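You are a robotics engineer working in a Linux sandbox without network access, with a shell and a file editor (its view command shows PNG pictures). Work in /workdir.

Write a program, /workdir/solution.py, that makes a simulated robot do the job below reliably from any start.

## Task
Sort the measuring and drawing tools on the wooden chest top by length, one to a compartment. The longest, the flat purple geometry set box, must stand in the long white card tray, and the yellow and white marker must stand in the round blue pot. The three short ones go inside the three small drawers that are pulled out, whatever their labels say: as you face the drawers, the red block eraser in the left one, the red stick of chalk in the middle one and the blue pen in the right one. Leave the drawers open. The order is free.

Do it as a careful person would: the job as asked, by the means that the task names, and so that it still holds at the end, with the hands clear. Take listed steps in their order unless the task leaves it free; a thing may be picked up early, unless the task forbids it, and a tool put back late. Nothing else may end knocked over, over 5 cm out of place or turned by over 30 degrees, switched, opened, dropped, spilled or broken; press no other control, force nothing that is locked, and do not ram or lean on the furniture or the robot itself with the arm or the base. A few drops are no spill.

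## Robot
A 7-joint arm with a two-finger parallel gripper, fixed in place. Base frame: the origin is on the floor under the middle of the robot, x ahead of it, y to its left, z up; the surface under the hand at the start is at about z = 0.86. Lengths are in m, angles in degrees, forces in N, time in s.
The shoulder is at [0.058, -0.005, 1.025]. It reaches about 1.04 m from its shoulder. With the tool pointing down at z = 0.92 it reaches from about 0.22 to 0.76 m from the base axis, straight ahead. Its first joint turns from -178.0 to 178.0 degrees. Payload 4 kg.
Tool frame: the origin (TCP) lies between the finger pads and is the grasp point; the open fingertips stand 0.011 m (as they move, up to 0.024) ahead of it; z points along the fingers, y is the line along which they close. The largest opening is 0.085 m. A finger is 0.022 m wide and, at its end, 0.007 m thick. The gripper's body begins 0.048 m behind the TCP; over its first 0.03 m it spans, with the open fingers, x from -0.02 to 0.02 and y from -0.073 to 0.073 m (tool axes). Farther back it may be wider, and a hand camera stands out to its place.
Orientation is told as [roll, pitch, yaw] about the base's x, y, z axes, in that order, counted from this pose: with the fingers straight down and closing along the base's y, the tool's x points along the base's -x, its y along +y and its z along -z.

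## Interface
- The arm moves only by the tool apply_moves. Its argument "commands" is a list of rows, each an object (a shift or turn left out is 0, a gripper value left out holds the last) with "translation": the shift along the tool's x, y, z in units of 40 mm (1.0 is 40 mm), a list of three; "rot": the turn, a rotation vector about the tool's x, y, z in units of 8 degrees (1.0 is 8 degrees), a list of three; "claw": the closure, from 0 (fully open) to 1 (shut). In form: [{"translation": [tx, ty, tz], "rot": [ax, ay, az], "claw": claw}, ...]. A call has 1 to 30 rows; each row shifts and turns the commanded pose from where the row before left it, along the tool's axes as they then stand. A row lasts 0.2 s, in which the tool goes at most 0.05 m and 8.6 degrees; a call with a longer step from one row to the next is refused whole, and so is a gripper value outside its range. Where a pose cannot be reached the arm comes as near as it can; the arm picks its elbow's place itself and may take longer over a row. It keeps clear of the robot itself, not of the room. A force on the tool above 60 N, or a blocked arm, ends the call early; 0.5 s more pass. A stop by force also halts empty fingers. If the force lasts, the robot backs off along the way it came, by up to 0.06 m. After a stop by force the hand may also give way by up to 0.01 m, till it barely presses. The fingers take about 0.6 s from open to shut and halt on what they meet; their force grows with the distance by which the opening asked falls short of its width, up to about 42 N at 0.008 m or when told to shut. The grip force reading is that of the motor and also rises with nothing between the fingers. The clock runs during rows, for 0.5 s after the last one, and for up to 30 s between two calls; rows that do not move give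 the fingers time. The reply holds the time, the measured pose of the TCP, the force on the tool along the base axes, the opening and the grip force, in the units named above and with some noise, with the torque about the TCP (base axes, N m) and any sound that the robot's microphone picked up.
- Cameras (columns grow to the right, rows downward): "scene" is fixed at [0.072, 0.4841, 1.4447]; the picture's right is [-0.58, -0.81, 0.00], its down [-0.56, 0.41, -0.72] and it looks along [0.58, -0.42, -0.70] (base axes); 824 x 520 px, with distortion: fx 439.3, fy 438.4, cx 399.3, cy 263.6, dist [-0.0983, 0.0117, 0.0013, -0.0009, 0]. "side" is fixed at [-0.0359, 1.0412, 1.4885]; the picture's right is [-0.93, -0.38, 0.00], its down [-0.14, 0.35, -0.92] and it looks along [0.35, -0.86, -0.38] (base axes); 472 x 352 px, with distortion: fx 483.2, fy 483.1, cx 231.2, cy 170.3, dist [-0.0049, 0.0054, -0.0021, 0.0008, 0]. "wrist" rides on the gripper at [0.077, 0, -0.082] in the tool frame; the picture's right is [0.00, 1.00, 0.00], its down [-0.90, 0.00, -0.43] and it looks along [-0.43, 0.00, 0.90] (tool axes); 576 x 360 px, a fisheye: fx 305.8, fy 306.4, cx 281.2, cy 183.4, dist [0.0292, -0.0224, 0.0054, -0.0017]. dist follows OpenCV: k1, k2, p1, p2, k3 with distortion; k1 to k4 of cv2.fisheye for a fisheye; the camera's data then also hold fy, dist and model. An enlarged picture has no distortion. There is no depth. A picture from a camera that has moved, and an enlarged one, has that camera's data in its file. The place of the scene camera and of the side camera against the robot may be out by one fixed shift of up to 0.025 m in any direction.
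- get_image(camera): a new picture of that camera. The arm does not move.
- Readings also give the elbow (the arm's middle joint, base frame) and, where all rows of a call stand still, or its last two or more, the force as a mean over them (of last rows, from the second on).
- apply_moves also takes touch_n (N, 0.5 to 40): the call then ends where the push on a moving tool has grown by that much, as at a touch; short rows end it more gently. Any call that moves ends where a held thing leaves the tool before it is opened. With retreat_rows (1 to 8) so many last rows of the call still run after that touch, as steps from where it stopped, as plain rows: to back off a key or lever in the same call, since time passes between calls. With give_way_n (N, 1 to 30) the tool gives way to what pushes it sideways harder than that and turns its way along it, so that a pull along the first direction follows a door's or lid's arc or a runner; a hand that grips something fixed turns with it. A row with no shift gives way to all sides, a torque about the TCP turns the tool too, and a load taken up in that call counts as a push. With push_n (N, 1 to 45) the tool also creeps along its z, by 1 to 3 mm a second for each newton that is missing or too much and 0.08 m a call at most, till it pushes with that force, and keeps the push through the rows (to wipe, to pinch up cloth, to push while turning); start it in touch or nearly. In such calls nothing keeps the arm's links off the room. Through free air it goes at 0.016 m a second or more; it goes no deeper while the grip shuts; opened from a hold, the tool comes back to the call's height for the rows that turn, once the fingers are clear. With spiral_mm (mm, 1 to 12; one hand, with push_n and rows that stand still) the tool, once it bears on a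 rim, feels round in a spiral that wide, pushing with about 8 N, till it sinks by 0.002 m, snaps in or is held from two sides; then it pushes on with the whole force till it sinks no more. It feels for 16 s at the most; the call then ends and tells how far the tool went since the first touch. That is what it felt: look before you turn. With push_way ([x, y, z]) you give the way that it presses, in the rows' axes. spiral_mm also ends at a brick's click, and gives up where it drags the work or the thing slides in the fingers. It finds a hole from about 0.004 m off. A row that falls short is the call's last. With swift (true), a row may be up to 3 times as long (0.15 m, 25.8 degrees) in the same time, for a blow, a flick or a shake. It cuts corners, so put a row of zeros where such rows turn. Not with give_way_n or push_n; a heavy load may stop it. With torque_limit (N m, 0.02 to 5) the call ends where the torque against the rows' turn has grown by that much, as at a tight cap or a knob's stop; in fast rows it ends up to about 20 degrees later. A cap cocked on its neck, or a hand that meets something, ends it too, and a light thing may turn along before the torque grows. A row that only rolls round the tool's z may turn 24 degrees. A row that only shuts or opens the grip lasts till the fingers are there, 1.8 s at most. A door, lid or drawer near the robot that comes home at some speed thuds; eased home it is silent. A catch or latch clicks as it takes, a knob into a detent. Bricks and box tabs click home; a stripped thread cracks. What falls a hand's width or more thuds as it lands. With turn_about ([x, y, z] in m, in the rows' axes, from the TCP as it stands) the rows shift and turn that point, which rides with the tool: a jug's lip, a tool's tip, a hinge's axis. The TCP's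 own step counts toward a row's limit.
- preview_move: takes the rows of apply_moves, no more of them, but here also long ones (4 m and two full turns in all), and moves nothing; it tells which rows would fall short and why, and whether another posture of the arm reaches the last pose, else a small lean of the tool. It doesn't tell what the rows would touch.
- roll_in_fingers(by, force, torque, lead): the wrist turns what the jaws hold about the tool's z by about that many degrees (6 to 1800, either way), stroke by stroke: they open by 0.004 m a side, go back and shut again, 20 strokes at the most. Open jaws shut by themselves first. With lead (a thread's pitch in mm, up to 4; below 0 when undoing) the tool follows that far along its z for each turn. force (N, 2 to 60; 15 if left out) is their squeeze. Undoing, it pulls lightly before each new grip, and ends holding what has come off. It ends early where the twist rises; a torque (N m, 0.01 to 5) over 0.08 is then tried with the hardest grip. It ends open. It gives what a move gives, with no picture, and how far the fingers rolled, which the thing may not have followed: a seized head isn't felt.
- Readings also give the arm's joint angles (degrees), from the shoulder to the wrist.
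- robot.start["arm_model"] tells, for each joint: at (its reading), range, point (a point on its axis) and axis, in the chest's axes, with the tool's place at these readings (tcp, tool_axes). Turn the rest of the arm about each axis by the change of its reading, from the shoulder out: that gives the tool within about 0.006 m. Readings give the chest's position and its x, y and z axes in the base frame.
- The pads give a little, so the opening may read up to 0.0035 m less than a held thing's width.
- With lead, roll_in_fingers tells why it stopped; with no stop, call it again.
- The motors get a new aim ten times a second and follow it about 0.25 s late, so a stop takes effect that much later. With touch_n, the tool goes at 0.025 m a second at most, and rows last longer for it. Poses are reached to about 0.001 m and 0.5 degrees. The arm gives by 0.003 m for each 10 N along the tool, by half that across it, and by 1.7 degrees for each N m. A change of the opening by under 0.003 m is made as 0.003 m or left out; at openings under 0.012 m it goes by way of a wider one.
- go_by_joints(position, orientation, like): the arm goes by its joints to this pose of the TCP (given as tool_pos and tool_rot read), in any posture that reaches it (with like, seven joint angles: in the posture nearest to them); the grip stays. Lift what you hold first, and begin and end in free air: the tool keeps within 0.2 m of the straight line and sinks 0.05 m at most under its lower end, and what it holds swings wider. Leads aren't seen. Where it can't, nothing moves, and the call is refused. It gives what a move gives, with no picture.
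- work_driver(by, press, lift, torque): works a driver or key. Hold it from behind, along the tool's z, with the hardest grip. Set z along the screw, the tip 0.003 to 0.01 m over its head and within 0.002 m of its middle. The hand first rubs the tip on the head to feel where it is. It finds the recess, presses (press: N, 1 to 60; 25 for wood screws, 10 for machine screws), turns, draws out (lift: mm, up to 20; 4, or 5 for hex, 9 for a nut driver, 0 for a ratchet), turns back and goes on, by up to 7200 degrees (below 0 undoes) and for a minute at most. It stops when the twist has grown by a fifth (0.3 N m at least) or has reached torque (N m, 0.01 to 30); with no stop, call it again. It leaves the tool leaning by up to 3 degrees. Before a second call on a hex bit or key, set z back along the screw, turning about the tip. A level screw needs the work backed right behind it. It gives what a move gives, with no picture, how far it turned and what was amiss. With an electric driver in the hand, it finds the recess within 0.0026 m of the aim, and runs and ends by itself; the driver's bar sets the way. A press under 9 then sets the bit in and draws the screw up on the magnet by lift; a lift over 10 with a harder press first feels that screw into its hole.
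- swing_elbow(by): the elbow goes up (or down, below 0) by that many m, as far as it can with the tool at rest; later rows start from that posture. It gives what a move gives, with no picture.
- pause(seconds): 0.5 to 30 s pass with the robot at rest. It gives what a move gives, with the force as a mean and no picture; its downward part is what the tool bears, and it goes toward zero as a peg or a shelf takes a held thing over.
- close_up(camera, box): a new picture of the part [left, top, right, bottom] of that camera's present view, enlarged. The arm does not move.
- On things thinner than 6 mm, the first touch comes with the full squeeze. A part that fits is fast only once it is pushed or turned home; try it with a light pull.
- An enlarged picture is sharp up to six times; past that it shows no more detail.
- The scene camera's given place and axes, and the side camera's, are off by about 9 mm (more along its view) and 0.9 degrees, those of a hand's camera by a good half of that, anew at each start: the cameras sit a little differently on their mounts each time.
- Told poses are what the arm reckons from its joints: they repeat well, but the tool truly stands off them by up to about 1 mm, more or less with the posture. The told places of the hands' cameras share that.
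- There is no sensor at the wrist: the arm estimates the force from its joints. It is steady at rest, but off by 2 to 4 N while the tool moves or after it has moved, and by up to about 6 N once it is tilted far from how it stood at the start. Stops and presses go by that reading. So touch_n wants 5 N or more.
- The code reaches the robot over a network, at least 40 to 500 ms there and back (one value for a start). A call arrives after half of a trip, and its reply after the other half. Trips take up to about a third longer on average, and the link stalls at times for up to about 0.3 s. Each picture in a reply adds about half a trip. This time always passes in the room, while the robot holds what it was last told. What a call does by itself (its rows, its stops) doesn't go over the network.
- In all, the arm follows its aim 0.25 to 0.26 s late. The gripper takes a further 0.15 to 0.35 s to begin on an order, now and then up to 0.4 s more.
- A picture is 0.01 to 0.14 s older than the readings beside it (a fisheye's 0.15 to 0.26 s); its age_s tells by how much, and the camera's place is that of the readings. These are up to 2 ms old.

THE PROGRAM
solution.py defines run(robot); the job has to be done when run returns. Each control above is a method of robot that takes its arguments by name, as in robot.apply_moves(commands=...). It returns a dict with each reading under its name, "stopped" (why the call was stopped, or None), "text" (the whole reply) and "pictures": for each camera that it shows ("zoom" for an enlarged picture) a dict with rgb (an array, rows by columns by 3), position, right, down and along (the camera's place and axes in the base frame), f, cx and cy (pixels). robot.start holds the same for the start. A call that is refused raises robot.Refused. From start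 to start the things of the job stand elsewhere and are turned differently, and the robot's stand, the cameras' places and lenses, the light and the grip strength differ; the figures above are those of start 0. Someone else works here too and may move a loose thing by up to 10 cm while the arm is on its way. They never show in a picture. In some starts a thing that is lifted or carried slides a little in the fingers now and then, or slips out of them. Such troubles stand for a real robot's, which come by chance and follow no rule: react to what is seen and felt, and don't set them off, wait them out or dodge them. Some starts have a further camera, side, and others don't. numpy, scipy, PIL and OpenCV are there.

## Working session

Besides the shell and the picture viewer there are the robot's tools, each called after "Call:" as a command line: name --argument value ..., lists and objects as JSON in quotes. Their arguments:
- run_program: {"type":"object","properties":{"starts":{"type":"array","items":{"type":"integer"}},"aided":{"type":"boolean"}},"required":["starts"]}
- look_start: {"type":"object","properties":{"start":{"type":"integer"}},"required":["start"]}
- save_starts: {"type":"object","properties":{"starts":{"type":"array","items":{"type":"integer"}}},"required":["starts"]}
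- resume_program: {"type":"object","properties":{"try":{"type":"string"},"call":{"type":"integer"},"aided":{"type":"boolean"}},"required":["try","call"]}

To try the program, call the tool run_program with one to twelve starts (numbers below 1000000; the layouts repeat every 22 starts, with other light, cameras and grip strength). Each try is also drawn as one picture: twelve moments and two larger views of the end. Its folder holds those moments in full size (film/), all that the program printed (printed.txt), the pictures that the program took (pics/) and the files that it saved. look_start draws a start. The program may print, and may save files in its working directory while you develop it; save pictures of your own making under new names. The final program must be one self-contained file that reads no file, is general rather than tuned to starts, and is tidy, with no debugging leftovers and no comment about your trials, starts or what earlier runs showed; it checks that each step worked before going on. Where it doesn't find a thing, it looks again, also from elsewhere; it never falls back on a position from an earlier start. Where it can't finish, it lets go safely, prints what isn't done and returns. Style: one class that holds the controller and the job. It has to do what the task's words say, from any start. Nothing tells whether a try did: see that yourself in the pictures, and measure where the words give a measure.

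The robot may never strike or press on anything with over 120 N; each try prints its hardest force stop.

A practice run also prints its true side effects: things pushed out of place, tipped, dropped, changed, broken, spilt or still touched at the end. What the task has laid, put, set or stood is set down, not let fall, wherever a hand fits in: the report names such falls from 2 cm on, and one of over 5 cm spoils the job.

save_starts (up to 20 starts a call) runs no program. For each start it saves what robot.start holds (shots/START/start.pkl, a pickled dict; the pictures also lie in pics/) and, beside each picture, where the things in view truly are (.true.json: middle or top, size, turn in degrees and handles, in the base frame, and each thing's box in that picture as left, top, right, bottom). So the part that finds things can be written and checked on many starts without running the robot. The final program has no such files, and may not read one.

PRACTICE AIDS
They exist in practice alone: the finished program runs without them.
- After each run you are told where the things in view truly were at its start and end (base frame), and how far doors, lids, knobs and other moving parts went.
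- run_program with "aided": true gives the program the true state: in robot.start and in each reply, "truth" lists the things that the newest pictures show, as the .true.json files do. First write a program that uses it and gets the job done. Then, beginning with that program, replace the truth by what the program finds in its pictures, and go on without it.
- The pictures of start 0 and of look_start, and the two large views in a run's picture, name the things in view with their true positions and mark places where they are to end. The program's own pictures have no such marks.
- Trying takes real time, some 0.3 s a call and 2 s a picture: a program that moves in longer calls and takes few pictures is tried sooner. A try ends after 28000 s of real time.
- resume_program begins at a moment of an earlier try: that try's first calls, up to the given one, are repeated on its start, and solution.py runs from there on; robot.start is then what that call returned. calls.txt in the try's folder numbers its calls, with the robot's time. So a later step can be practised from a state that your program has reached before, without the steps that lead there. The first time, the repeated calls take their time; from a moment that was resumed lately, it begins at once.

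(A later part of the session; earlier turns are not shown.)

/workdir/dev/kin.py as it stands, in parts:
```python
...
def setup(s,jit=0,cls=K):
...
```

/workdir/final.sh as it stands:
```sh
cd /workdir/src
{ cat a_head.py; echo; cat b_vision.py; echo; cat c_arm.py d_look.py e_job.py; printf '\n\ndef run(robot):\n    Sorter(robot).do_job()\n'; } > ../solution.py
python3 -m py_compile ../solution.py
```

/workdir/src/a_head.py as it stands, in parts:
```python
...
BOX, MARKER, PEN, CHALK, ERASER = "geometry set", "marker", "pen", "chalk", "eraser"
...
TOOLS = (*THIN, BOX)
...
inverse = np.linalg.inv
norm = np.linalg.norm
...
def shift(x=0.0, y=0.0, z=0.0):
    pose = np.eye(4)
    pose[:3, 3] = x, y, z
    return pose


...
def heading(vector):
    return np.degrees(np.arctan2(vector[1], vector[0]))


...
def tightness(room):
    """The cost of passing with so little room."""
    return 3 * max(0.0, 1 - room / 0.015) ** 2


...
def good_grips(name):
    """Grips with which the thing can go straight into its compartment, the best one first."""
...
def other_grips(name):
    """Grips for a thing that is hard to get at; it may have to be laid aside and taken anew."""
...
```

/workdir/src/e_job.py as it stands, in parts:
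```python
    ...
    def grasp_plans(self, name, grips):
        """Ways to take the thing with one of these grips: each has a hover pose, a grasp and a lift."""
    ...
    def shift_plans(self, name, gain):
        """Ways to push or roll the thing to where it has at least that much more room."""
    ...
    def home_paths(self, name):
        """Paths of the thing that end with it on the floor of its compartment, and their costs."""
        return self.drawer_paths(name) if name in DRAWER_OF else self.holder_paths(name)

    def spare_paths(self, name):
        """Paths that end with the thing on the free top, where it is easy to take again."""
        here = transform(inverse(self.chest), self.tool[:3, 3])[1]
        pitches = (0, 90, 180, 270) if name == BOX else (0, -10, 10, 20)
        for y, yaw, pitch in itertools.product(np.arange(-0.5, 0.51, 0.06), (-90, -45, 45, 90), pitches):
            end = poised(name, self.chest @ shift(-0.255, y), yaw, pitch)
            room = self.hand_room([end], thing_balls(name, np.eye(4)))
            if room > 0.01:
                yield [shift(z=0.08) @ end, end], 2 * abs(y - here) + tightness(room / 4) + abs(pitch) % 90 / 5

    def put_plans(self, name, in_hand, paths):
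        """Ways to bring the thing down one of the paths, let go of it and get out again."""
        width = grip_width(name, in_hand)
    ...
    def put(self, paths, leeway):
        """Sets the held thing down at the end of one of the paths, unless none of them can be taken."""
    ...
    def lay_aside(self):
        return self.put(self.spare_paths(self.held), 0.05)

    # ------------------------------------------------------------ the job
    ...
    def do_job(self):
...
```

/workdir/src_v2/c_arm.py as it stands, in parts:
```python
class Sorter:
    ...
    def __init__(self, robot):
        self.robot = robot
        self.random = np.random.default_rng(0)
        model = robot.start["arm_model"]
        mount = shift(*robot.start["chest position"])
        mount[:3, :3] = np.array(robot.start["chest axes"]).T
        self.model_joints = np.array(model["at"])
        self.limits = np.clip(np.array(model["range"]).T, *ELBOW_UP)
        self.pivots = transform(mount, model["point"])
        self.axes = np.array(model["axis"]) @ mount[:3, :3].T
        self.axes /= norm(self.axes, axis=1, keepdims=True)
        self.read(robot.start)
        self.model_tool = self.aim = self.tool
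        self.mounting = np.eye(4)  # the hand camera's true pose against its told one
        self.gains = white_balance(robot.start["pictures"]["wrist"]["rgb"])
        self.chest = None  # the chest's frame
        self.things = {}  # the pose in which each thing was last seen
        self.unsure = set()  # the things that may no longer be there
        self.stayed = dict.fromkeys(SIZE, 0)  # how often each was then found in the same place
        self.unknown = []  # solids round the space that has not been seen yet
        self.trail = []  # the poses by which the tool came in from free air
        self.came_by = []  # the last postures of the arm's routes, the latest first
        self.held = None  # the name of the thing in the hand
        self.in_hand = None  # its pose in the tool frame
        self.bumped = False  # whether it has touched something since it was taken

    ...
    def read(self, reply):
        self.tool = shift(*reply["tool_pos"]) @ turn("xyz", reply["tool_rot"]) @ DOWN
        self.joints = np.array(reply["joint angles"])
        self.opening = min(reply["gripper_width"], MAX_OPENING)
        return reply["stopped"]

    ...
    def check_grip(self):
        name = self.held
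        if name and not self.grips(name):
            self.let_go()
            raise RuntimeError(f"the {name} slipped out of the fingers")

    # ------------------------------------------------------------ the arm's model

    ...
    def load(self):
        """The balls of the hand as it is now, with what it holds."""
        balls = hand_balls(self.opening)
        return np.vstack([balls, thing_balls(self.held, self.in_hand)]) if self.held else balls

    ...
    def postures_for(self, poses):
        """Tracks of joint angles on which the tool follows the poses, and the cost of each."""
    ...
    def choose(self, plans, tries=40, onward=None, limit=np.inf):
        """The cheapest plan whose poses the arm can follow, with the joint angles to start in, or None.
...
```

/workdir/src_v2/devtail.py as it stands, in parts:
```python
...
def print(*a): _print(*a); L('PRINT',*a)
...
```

View /workdir/runs/040_start326/film.png

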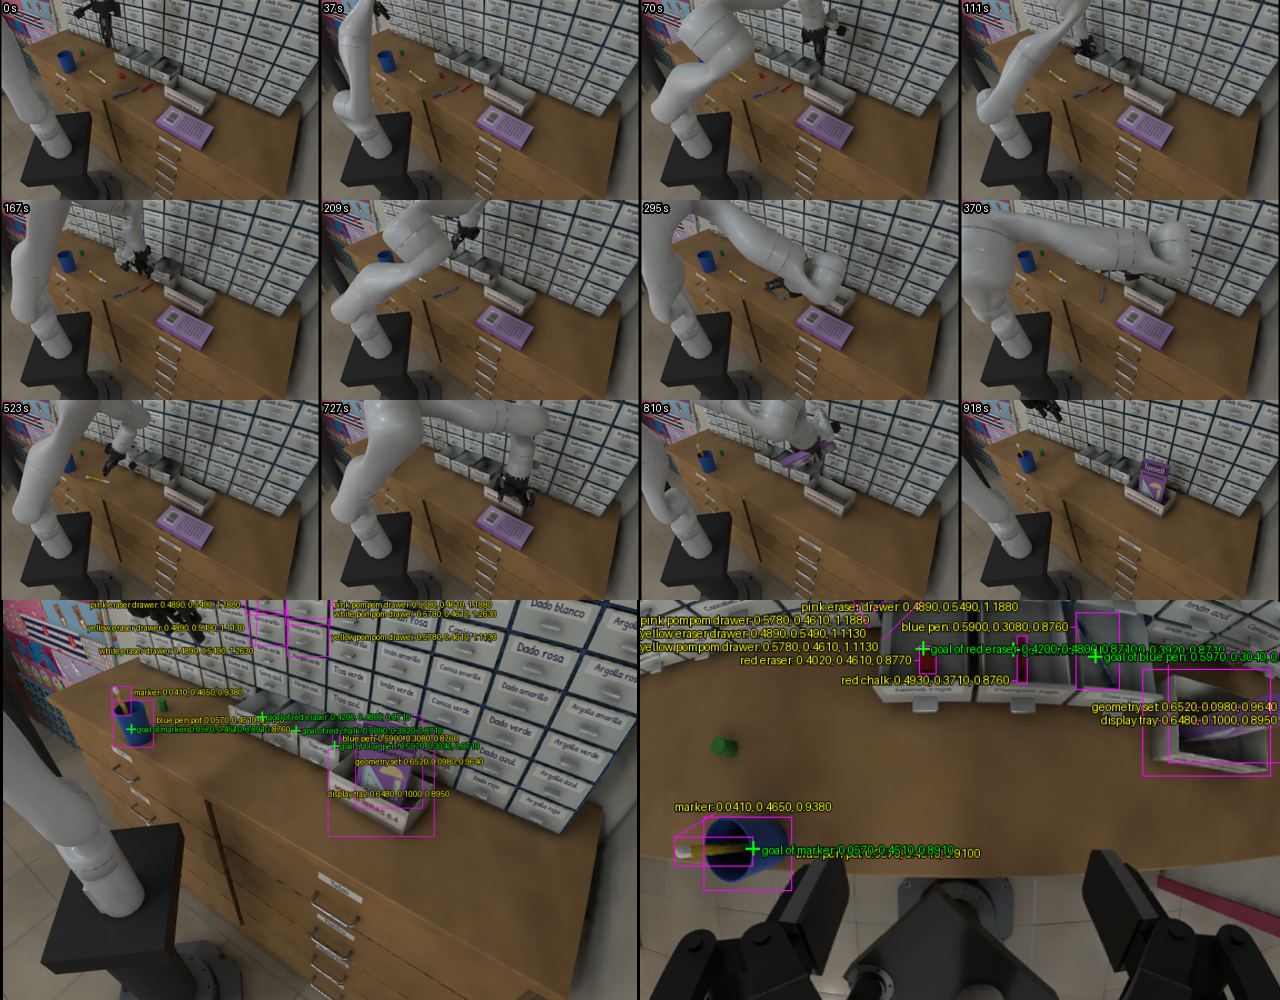

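View /workdir/viz/ends_v3.png

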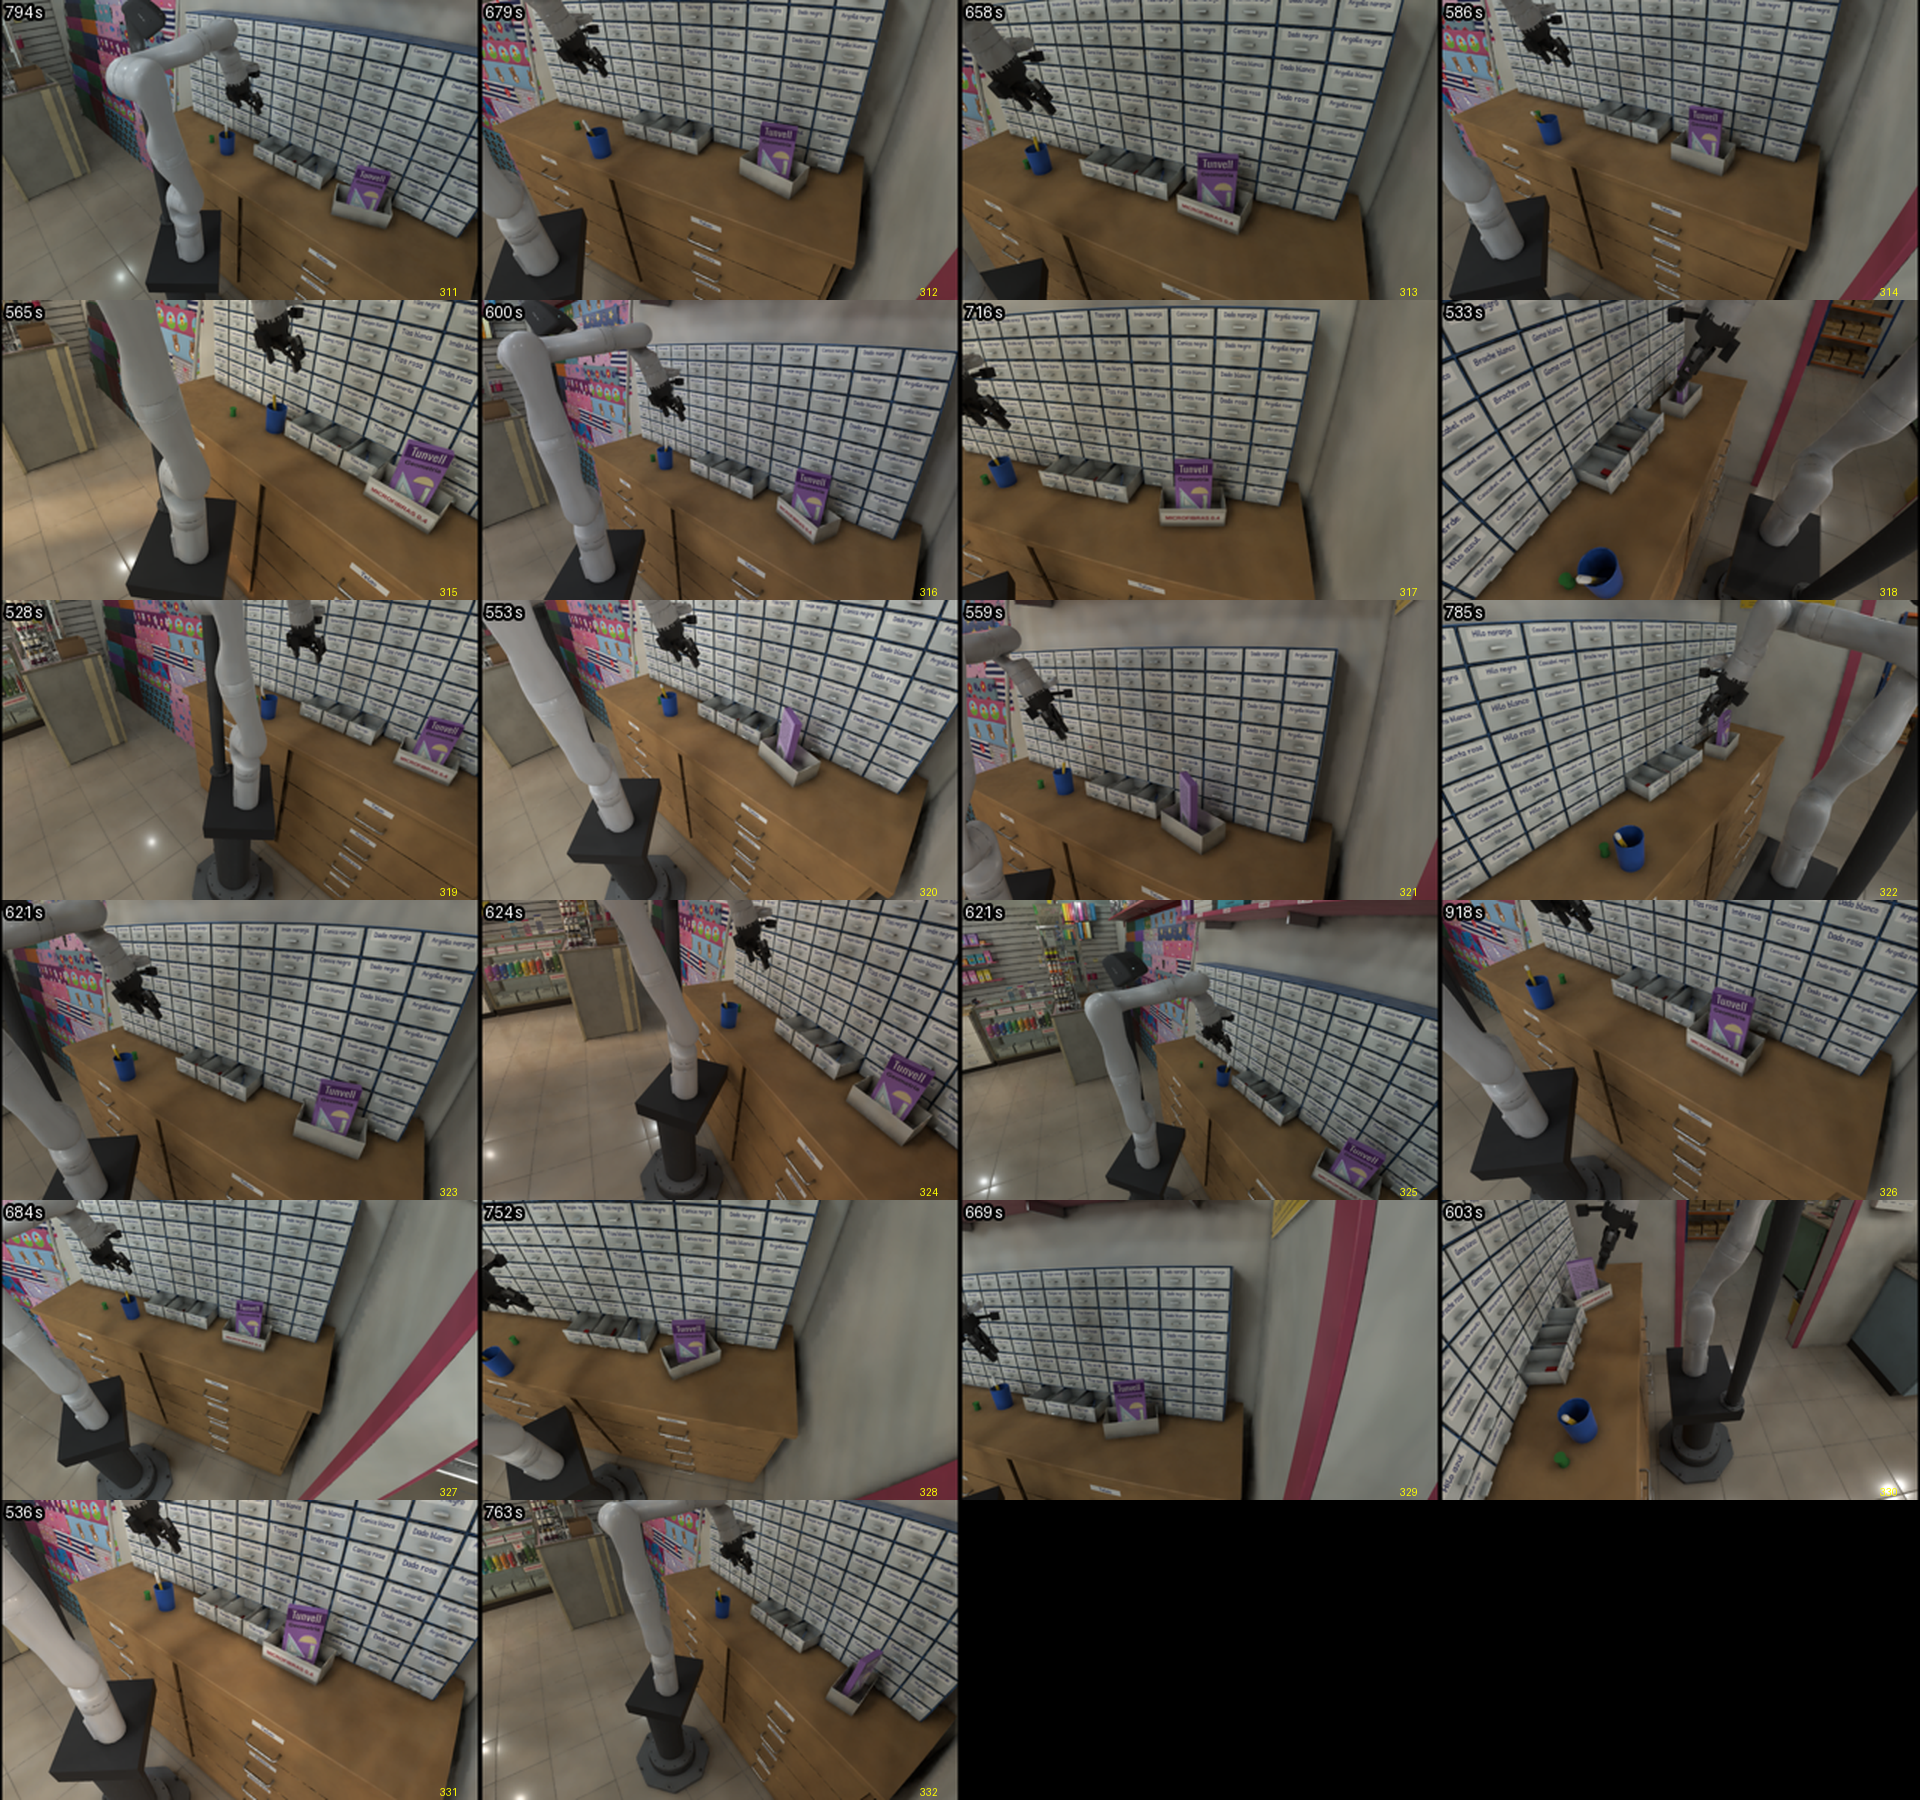

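```bash
cd /workdir/dev && wc -l kin.py && sed -n 1,140p kin.py | cut -c1-170; (timeout 500 python3 kin.py 0.09 52 > /tmp/k52_v3.txt 2>&1 &  SRC=src_v2 timeout 500 python3 kin.py 0.09 52 > /tmp/k52_v2.txt 2>&1; wait); echo "--- v3"; tail -25 /tmp/k52_v3.txt | cut -c1-260; echo "--- v2"; tail -25 /tmp/k52_v2.txt | cut -c1-260; cd /workdir; cmp solution.py final_v3.py && echo unchanged
```

```text
45 kin.py
"""kinematic dry run of the whole job with perfect perception: kin.py jitter starts..."""
import sys,time; sys.path.insert(0,'/workdir/dev')
import load
from load import *
class K(Sorter):
    def setj(s,j): s.joints=j.copy(); s.tool=s.forward(j[None])[0][0]
    def send(s,rows,**k):
        p=s.tool
        for r in rows:
            if 'claw' in r: s.opening=(1-r['claw'])*MAX_OPENING
            else: p=nudged(p,np.r_[np.array(r['translation'])*ROW_SHIFT,np.array(r['rot'])*ROW_TURN]); s.setj(s.solve(s.joints[None],p,5)[0][0])
    def feel(s,pose,**k): s.glide(shift(z=0.014)@pose); return True
    def grips(s,name): s.opening=grip_width(name,s.in_hand); return True
    def swing(s,goal,pose=None):
        J=np.linspace(s.joints,goal,8); P=inverse(s.chest)@s.forward(J)[0]; s.top=max(s.top,P[:,2,3].max()); s.way+=np.abs(goal-s.joints).max()
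        if s.held in HOLDER_OF: s.path.setdefault(s.held,[]).extend((P@s.in_hand)[:,:3,3])
        s.came_by=[s.joints,*s.came_by[:15]]; s.setj(goal); s.aim=s.tool
    def look(s): return 1
    def box_slide(s,v): return 0
    def confirm(s,name): return s.things[name]
    def locate(s,name,views):
        if len(views)>=2: s.unsure.discard(name)
        return len(views)>=2
    def let_go(s):
        n=s.held; super().let_go(); p=s.things[n]
        if abs(p[2,0])<0.5 and n!=BOX: s.things[n]=shift(p[0,3],p[1,3],0.86+SIZE[n][2]/2)@turn('z',heading(p[:3,0]))
    def lay_aside(s): MSG.append('aside '+s.held); return super().lay_aside()
    def find_chest(s): return s.survey()
def setup(s,jit=0,cls=K):
    S=cls(Fake(start(s%40))); S.chest=true_chest(s%40); T={**truth(s%40%22),**truth(s%40)}; S.top=S.way=0; S.path={}; rng=np.random.default_rng(s)
    for m,k in NAMES.items():
        if k in T: S.things[m]=shift(*T[k]['centre'])@turn('z',T[k]['yaw']+(0 if m==TRAY else -90)); S.things[m][2,3]=0.86+SIZE[m][2]/2
    for m in (TOOLS if jit else ()):
        for _ in range(30):
            a=rng.uniform(0,6.3); p=shift(jit*np.cos(a),jit*np.sin(a))@S.things.get(m,np.eye(4)); c=(inverse(S.chest)@p)[:3,3]
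            if S.hand_room([S.things.get(m,p),p],thing_balls(m,np.eye(4)),(m,))>0.005 and c[0]>FRONT_EDGE+0.02: S.things[m]=p; break
    return S
if __name__=='__main__':
  for s in map(int,sys.argv[2:]):
    MSG=[]; load.print=lambda m: MSG.append(m.replace('Skipping a look: there is no clear way to look there.','L').replace('Trying again: ','').replace('there is no clear
    S=setup(s,float(sys.argv[1])); t=time.time(); load.ATTEMPTS=4; load.ROUNDS=1
    if not {*TOOLS,POT,TRAY}<=set(S.things): print(s,'incomplete'); continue
    S.do_job(); o=''
    for n,P in S.path.items(): P=np.array(P); o+=' %s risk%.0f z%.0f'%(n[:3],100*np.maximum(0,FRONT_EDGE+0.05+0.6*P[:,2]-P[:,0]).mean(),100*P[:,2].max())
    print(s,'%.0fs top%.2f way%.0f'%(time.time()-t,S.top,S.way),o,' '.join(f'{m}x{MSG.count(m)}' for m in dict.fromkeys(MSG)),flush=True)
--- v3
52 91s top0.53 way4449  mar risk0 z10 geo risk1 z26 aside markerx4 Not done: the marker was not seen in its compartment.x1
--- v2
52 91s top0.53 way4449  mar risk0 z10 geo risk1 z26 aside markerx4 Not done: the marker was not seen in its compartment.x1
unchanged
```

```bash
cd /workdir/dev && cat > k52.py <<'E'
import sys; sys.path.insert(0,'/workdir/dev')
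import kin, load
from kin import *
kin.MSG=[]
np.set_printoptions(precision=3,suppress=True,linewidth=150)
class D(K):
    def grasp(s,name,plan):
        if name==MARKER:
            c=inverse(s.chest)@s.things[name]
            print('grasp at',c[:3,3],'yaw %.0f'%heading(c[:3,0]),'cost %.2f'%plan.cost,'tcp in thing',inverse(plan.in_hand)[:3,3],'axis',plan.in_hand[:3,0])
        return super().grasp(name,plan)
    def put_home(s):
        if s.held==MARKER:
            P=list(s.put_plans(MARKER,s.in_hand,s.home_paths(MARKER)))
            print('  put plans',len(P),'reachable',sum(s.postures_for(p.poses)[1].min()<np.inf for p in P))
        return super().put_home()
S=setup(52,0.09,D); load.ATTEMPTS=4; load.ROUNDS=1
for n,p in S.things.items(): print(n,(inverse(S.chest)@p)[:3,3],p[:3,3])
for g in good_grips(MARKER):
    P=list(S.put_plans(MARKER,g.in_hand,S.home_paths(MARKER)))
    print('grip',inverse(g.in_hand)[:3,3],g.in_hand[:3,0],'cost %.2f'%g.cost,len(P),sum(S.postures_for(p.poses)[1].min()<np.inf for p in P))
S=setup(52,0.09,D); S.do_job()
E
timeout 550 python3 k52.py 2>&1 | cut -c1-200
```

```text
geometry set [-0.279 -0.457  0.012] [ 0.659 -0.033  0.872]
tray [-0.137 -0.322  0.035] [0.665 0.163 0.895]
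pot [-0.2    0.303  0.05 ] [0.178 0.56  0.91 ]
pen [-0.263 -0.158  0.004] [0.46  0.19  0.864]
chalk [-0.17  -0.183  0.005] [0.543 0.239 0.865]
eraser [-0.297  0.069  0.005] [0.275 0.326 0.865]
marker [-0.331  0.421  0.006] [0.001 0.551 0.866]
grip [-0.052  0.     0.021] [-0.866  0.     0.5  ] cost 0.00 16 11
grip [-0.057  0.     0.02 ] [-0.766  0.     0.643] cost 0.67 18 11
grip [-0.048  0.     0.021] [-0.94   0.     0.342] cost 0.67 16 8
grip [-0.044  0.     0.021] [-0.985  0.     0.174] cost 1.33 16 6
grip [-0.04   0.     0.019] [-1.  0. -0.] cost 2.00 15 3
grip [-0.062  0.     0.021] [-0.866  0.     0.5  ] cost 0.20 16 10
grip [-0.067  0.     0.02 ] [-0.766  0.     0.643] cost 0.87 18 11
grip [-0.058  0.     0.021] [-0.94   0.     0.342] cost 0.87 16 8
grip [-0.054  0.     0.021] [-0.985  0.     0.174] cost 1.53 16 6
grip [-0.05   0.     0.019] [-1.  0. -0.] cost 2.20 15 3
grasp at [-0.331  0.421  0.006] yaw 128 cost 2.39 tcp in thing [0.014 0.    0.021] axis [-0.966  0.     0.259]
  put plans 0 reachable 0
grasp at [-0.255  0.46   0.006] yaw 90 cost 2.39 tcp in thing [0.014 0.    0.021] axis [-0.966  0.     0.259]
  put plans 0 reachable 0
grasp at [-0.255  0.46   0.006] yaw 90 cost 2.39 tcp in thing [0.014 0.    0.021] axis [-0.966  0.     0.259]
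  put plans 0 reachable 0
grasp at [-0.255  0.46   0.006] yaw 90 cost 2.39 tcp in thing [0.014 0.    0.021] axis [-0.966  0.     0.259]
  put plans 0 reachable 0
Not done: the marker was not seen in its compartment.
```

```bash
cd /workdir && cp -r src src_v3 && python3 - <<'E'
def sub(path, old, new):
    s=open(path).read(); assert s.count(old)==1,(path,old); open(path,'w').write(s.replace(old,new))
sub('src/c_arm.py','''        self.unknown = []  # solids round''','''        self.laid_at = {name: [] for name in TOOLS}  # the spots on which each has been laid aside
        self.unknown = []  # solids round''')
sub('src/e_job.py','''on the free top, where it is easy to take again."""''','''on the free top, where it is easy to take again; best on a new spot."""''')
sub('src/e_job.py','''            if room > 0.01:
                yield [shift(z=0.08) @ end, end], 2 * abs(y - here) + tightness(room / 4) + abs(pitch) % 90 / 5
''','''            if room > 0.01:
                used = sum(norm(end[:2, 3] - spot) < 0.1 for spot in self.laid_at[name])
                cost = 2 * abs(y - here) + 3 * used + tightness(room / 4) + abs(pitch) % 90 / 5
                yield [shift(z=0.08) @ end, end], cost
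''')
sub('src/e_job.py','''        return self.put(self.spare_paths(self.held), 0.05)
''','''        name = self.held
        done = self.put(self.spare_paths(name), 0.05)
        if done:
            self.laid_at[name].append(self.things[name][:2, 3])
        return done
''')
E
diff -r src_v3 src; nproc; cd dev && OMP_NUM_THREADS=1 OPENBLAS_NUM_THREADS=1 timeout 500 python3 kin.py 0.09 52 | cut -c1-240
```

```text
diff -r src_v3/c_arm.py src/c_arm.py
23a24
>         self.laid_at = {name: [] for name in TOOLS}  # the spots on which each has been laid aside
diff -r src_v3/e_job.py src/e_job.py
247c247
<         """Paths that end with the thing on the free top, where it is easy to take again."""
---
>         """Paths that end with the thing on the free top, where it is easy to take again; best on a new spot."""
254c254,256
<                 yield [shift(z=0.08) @ end, end], 2 * abs(y - here) + tightness(room / 4) + abs(pitch) % 90 / 5
---
>                 used = sum(norm(end[:2, 3] - spot) < 0.1 for spot in self.laid_at[name])
>                 cost = 2 * abs(y - here) + 3 * used + tightness(room / 4) + abs(pitch) % 90 / 5
>                 yield [shift(z=0.08) @ end, end], cost
302c304,308
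<         return self.put(self.spare_paths(self.held), 0.05)
---
>         name = self.held
>         done = self.put(self.spare_paths(name), 0.05)
>         if done:
>             self.laid_at[name].append(self.things[name][:2, 3])
>         return done
2
52 72s top0.53 way4471  mar risk0 z22 geo risk0 z25 aside markerx2
```

```bash
cd /workdir && cmp solution.py final_v3.py && echo "solution.py still v3" ; grep -c laid_at src/c_arm.py src/e_job.py; pgrep -af kin.py
cd dev && export OMP_NUM_THREADS=1 OPENBLAS_NUM_THREADS=1
python3 kin.py 0.09 $(seq 80 99) > /tmp/kA.txt 2>&1 &
python3 kin.py 0.09 $(seq 120 139) > /tmp/kB.txt 2>&1 &
wait; cat /tmp/kA.txt /tmp/kB.txt | sed -E 's/ top[0-9.]+ way[0-9]+ //; s/ (mar|geo) risk[0-9]+ z[0-9]+//g' | cut -c1-220
```

```text
solution.py still v3
src/c_arm.py:1
src/e_job.py:2
Still running in the background as job /tmp/bash_jobs.1000/4484a5f50628 (pid 10685).
```

```bash
cat /tmp/bash_jobs.1000/4484a5f50628/stdout | tail -42; cat /tmp/bash_jobs.1000/4484a5f50628/stderr | tail -5
```

```text
src/c_arm.py:1
src/e_job.py:2
80 48s 
81 49s 
82 44s 
83 42s 
84 49s 
85 48s 
86 52s 
87 46s 
88 43s 
89 38s 
90 60s aside eraserx1 aside penx1
91 54s Skipping a look: no route for the arm.x1
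92 38s 
93 47s 
94 43s 
95 55s Skipping a look: no route for the arm.x1
96 49s 
97 44s 
98 75s no way to take or shift the eraser.x4 Skipping a look: no route for the arm.x1 Not done: the eraser was not seen in its compartment.x1
99 37s 
120 49s aside eraserx1 aside penx1
121 50s 
122 43s aside eraserx1
123 53s 
124 54s aside eraserx1
125 55s aside eraserx1
126 59s 
127 55s 
128 40s 
129 41s 
130 53s 
131 47s Skipping a look: no route for the arm.x1
132 38s 
133 44s 
134 41s 
135 55s Skipping a look: no route for the arm.x1
136 68s aside eraserx1 Skipping a look: no route for the arm.x1
137 58s 
138 65s aside penx1 Skipping a look: no route for the arm.x1
139 41s 
```

```bash
cd /workdir/dev && cat > k98.py <<'E'
import sys; sys.path.insert(0,'/workdir/dev')
import kin, load
from kin import *
kin.MSG=[]
np.set_printoptions(precision=3,suppress=True,linewidth=150)
S=setup(98,0.09)
for n,p in S.things.items():
    c=inverse(S.chest)@p; print(n,c[:3,3],'yaw %.0f'%heading(c[:3,0]))
def report():
    P=list(S.grasp_plans(ERASER,good_grips(ERASER)+other_grips(ERASER)))
    Q=list(S.shift_plans(ERASER,-np.inf))
    print(' grasps',len(P),'reachable',S.choose(P) is not None,'shifts',len(Q),'reachable',S.choose(Q) is not None)
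print('with all the others on the top'); report()
for n in (CHALK,PEN,MARKER,BOX): del S.things[n]
print('once the others are sorted'); report()
E
OMP_NUM_THREADS=1 timeout 250 python3 k98.py | cut -c1-160
sed 's/load.ROUNDS=1/load.ROUNDS=3/' kin.py > kin3.py && OMP_NUM_THREADS=1 timeout 300 python3 kin3.py 0.09 98 | cut -c1-260
```

```text
geometry set [-0.302 -0.278  0.012] yaw -90
tray [-0.142 -0.305  0.035] yaw -94
pot [-0.313  0.36   0.05 ] yaw -34
pen [-0.226  0.038  0.004] yaw -20
chalk [-0.198 -0.19   0.005] yaw -5
eraser [-0.148 -0.01   0.005] yaw -116
marker [-0.184  0.146  0.006] yaw 84
with all the others on the top
 grasps 0 reachable False shifts 0 reachable False
once the others are sorted
 grasps 5 reachable True shifts 48 reachable True
98 93s top0.36 way5979  mar risk1 z20 geo risk0 z27 no way to take or shift the eraser.x4 Skipping a look: no route for the arm.x1
```

```bash
cd /workdir && sh final.sh && cp solution.py final_v4.py && diff final_v3.py solution.py | grep -c '^[<>]'; echo "long lines: $(awk 'length>120' solution.py | wc -l)"; grep -nE "open\(|truth|pickle|imread|imwrite|np\.load|np\.save" solution.py; grep -n "print(" solution.py
```

```text
13
long lines: 0
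992:                    print(f"Skipping a look: {trouble}.")
1535:                print(f"Trying again: {trouble}.")
1560:            print(f"Nothing is sorted: {trouble}.")
1575:                print(f"Not done: the {name} was not seen in its compartment.")
```

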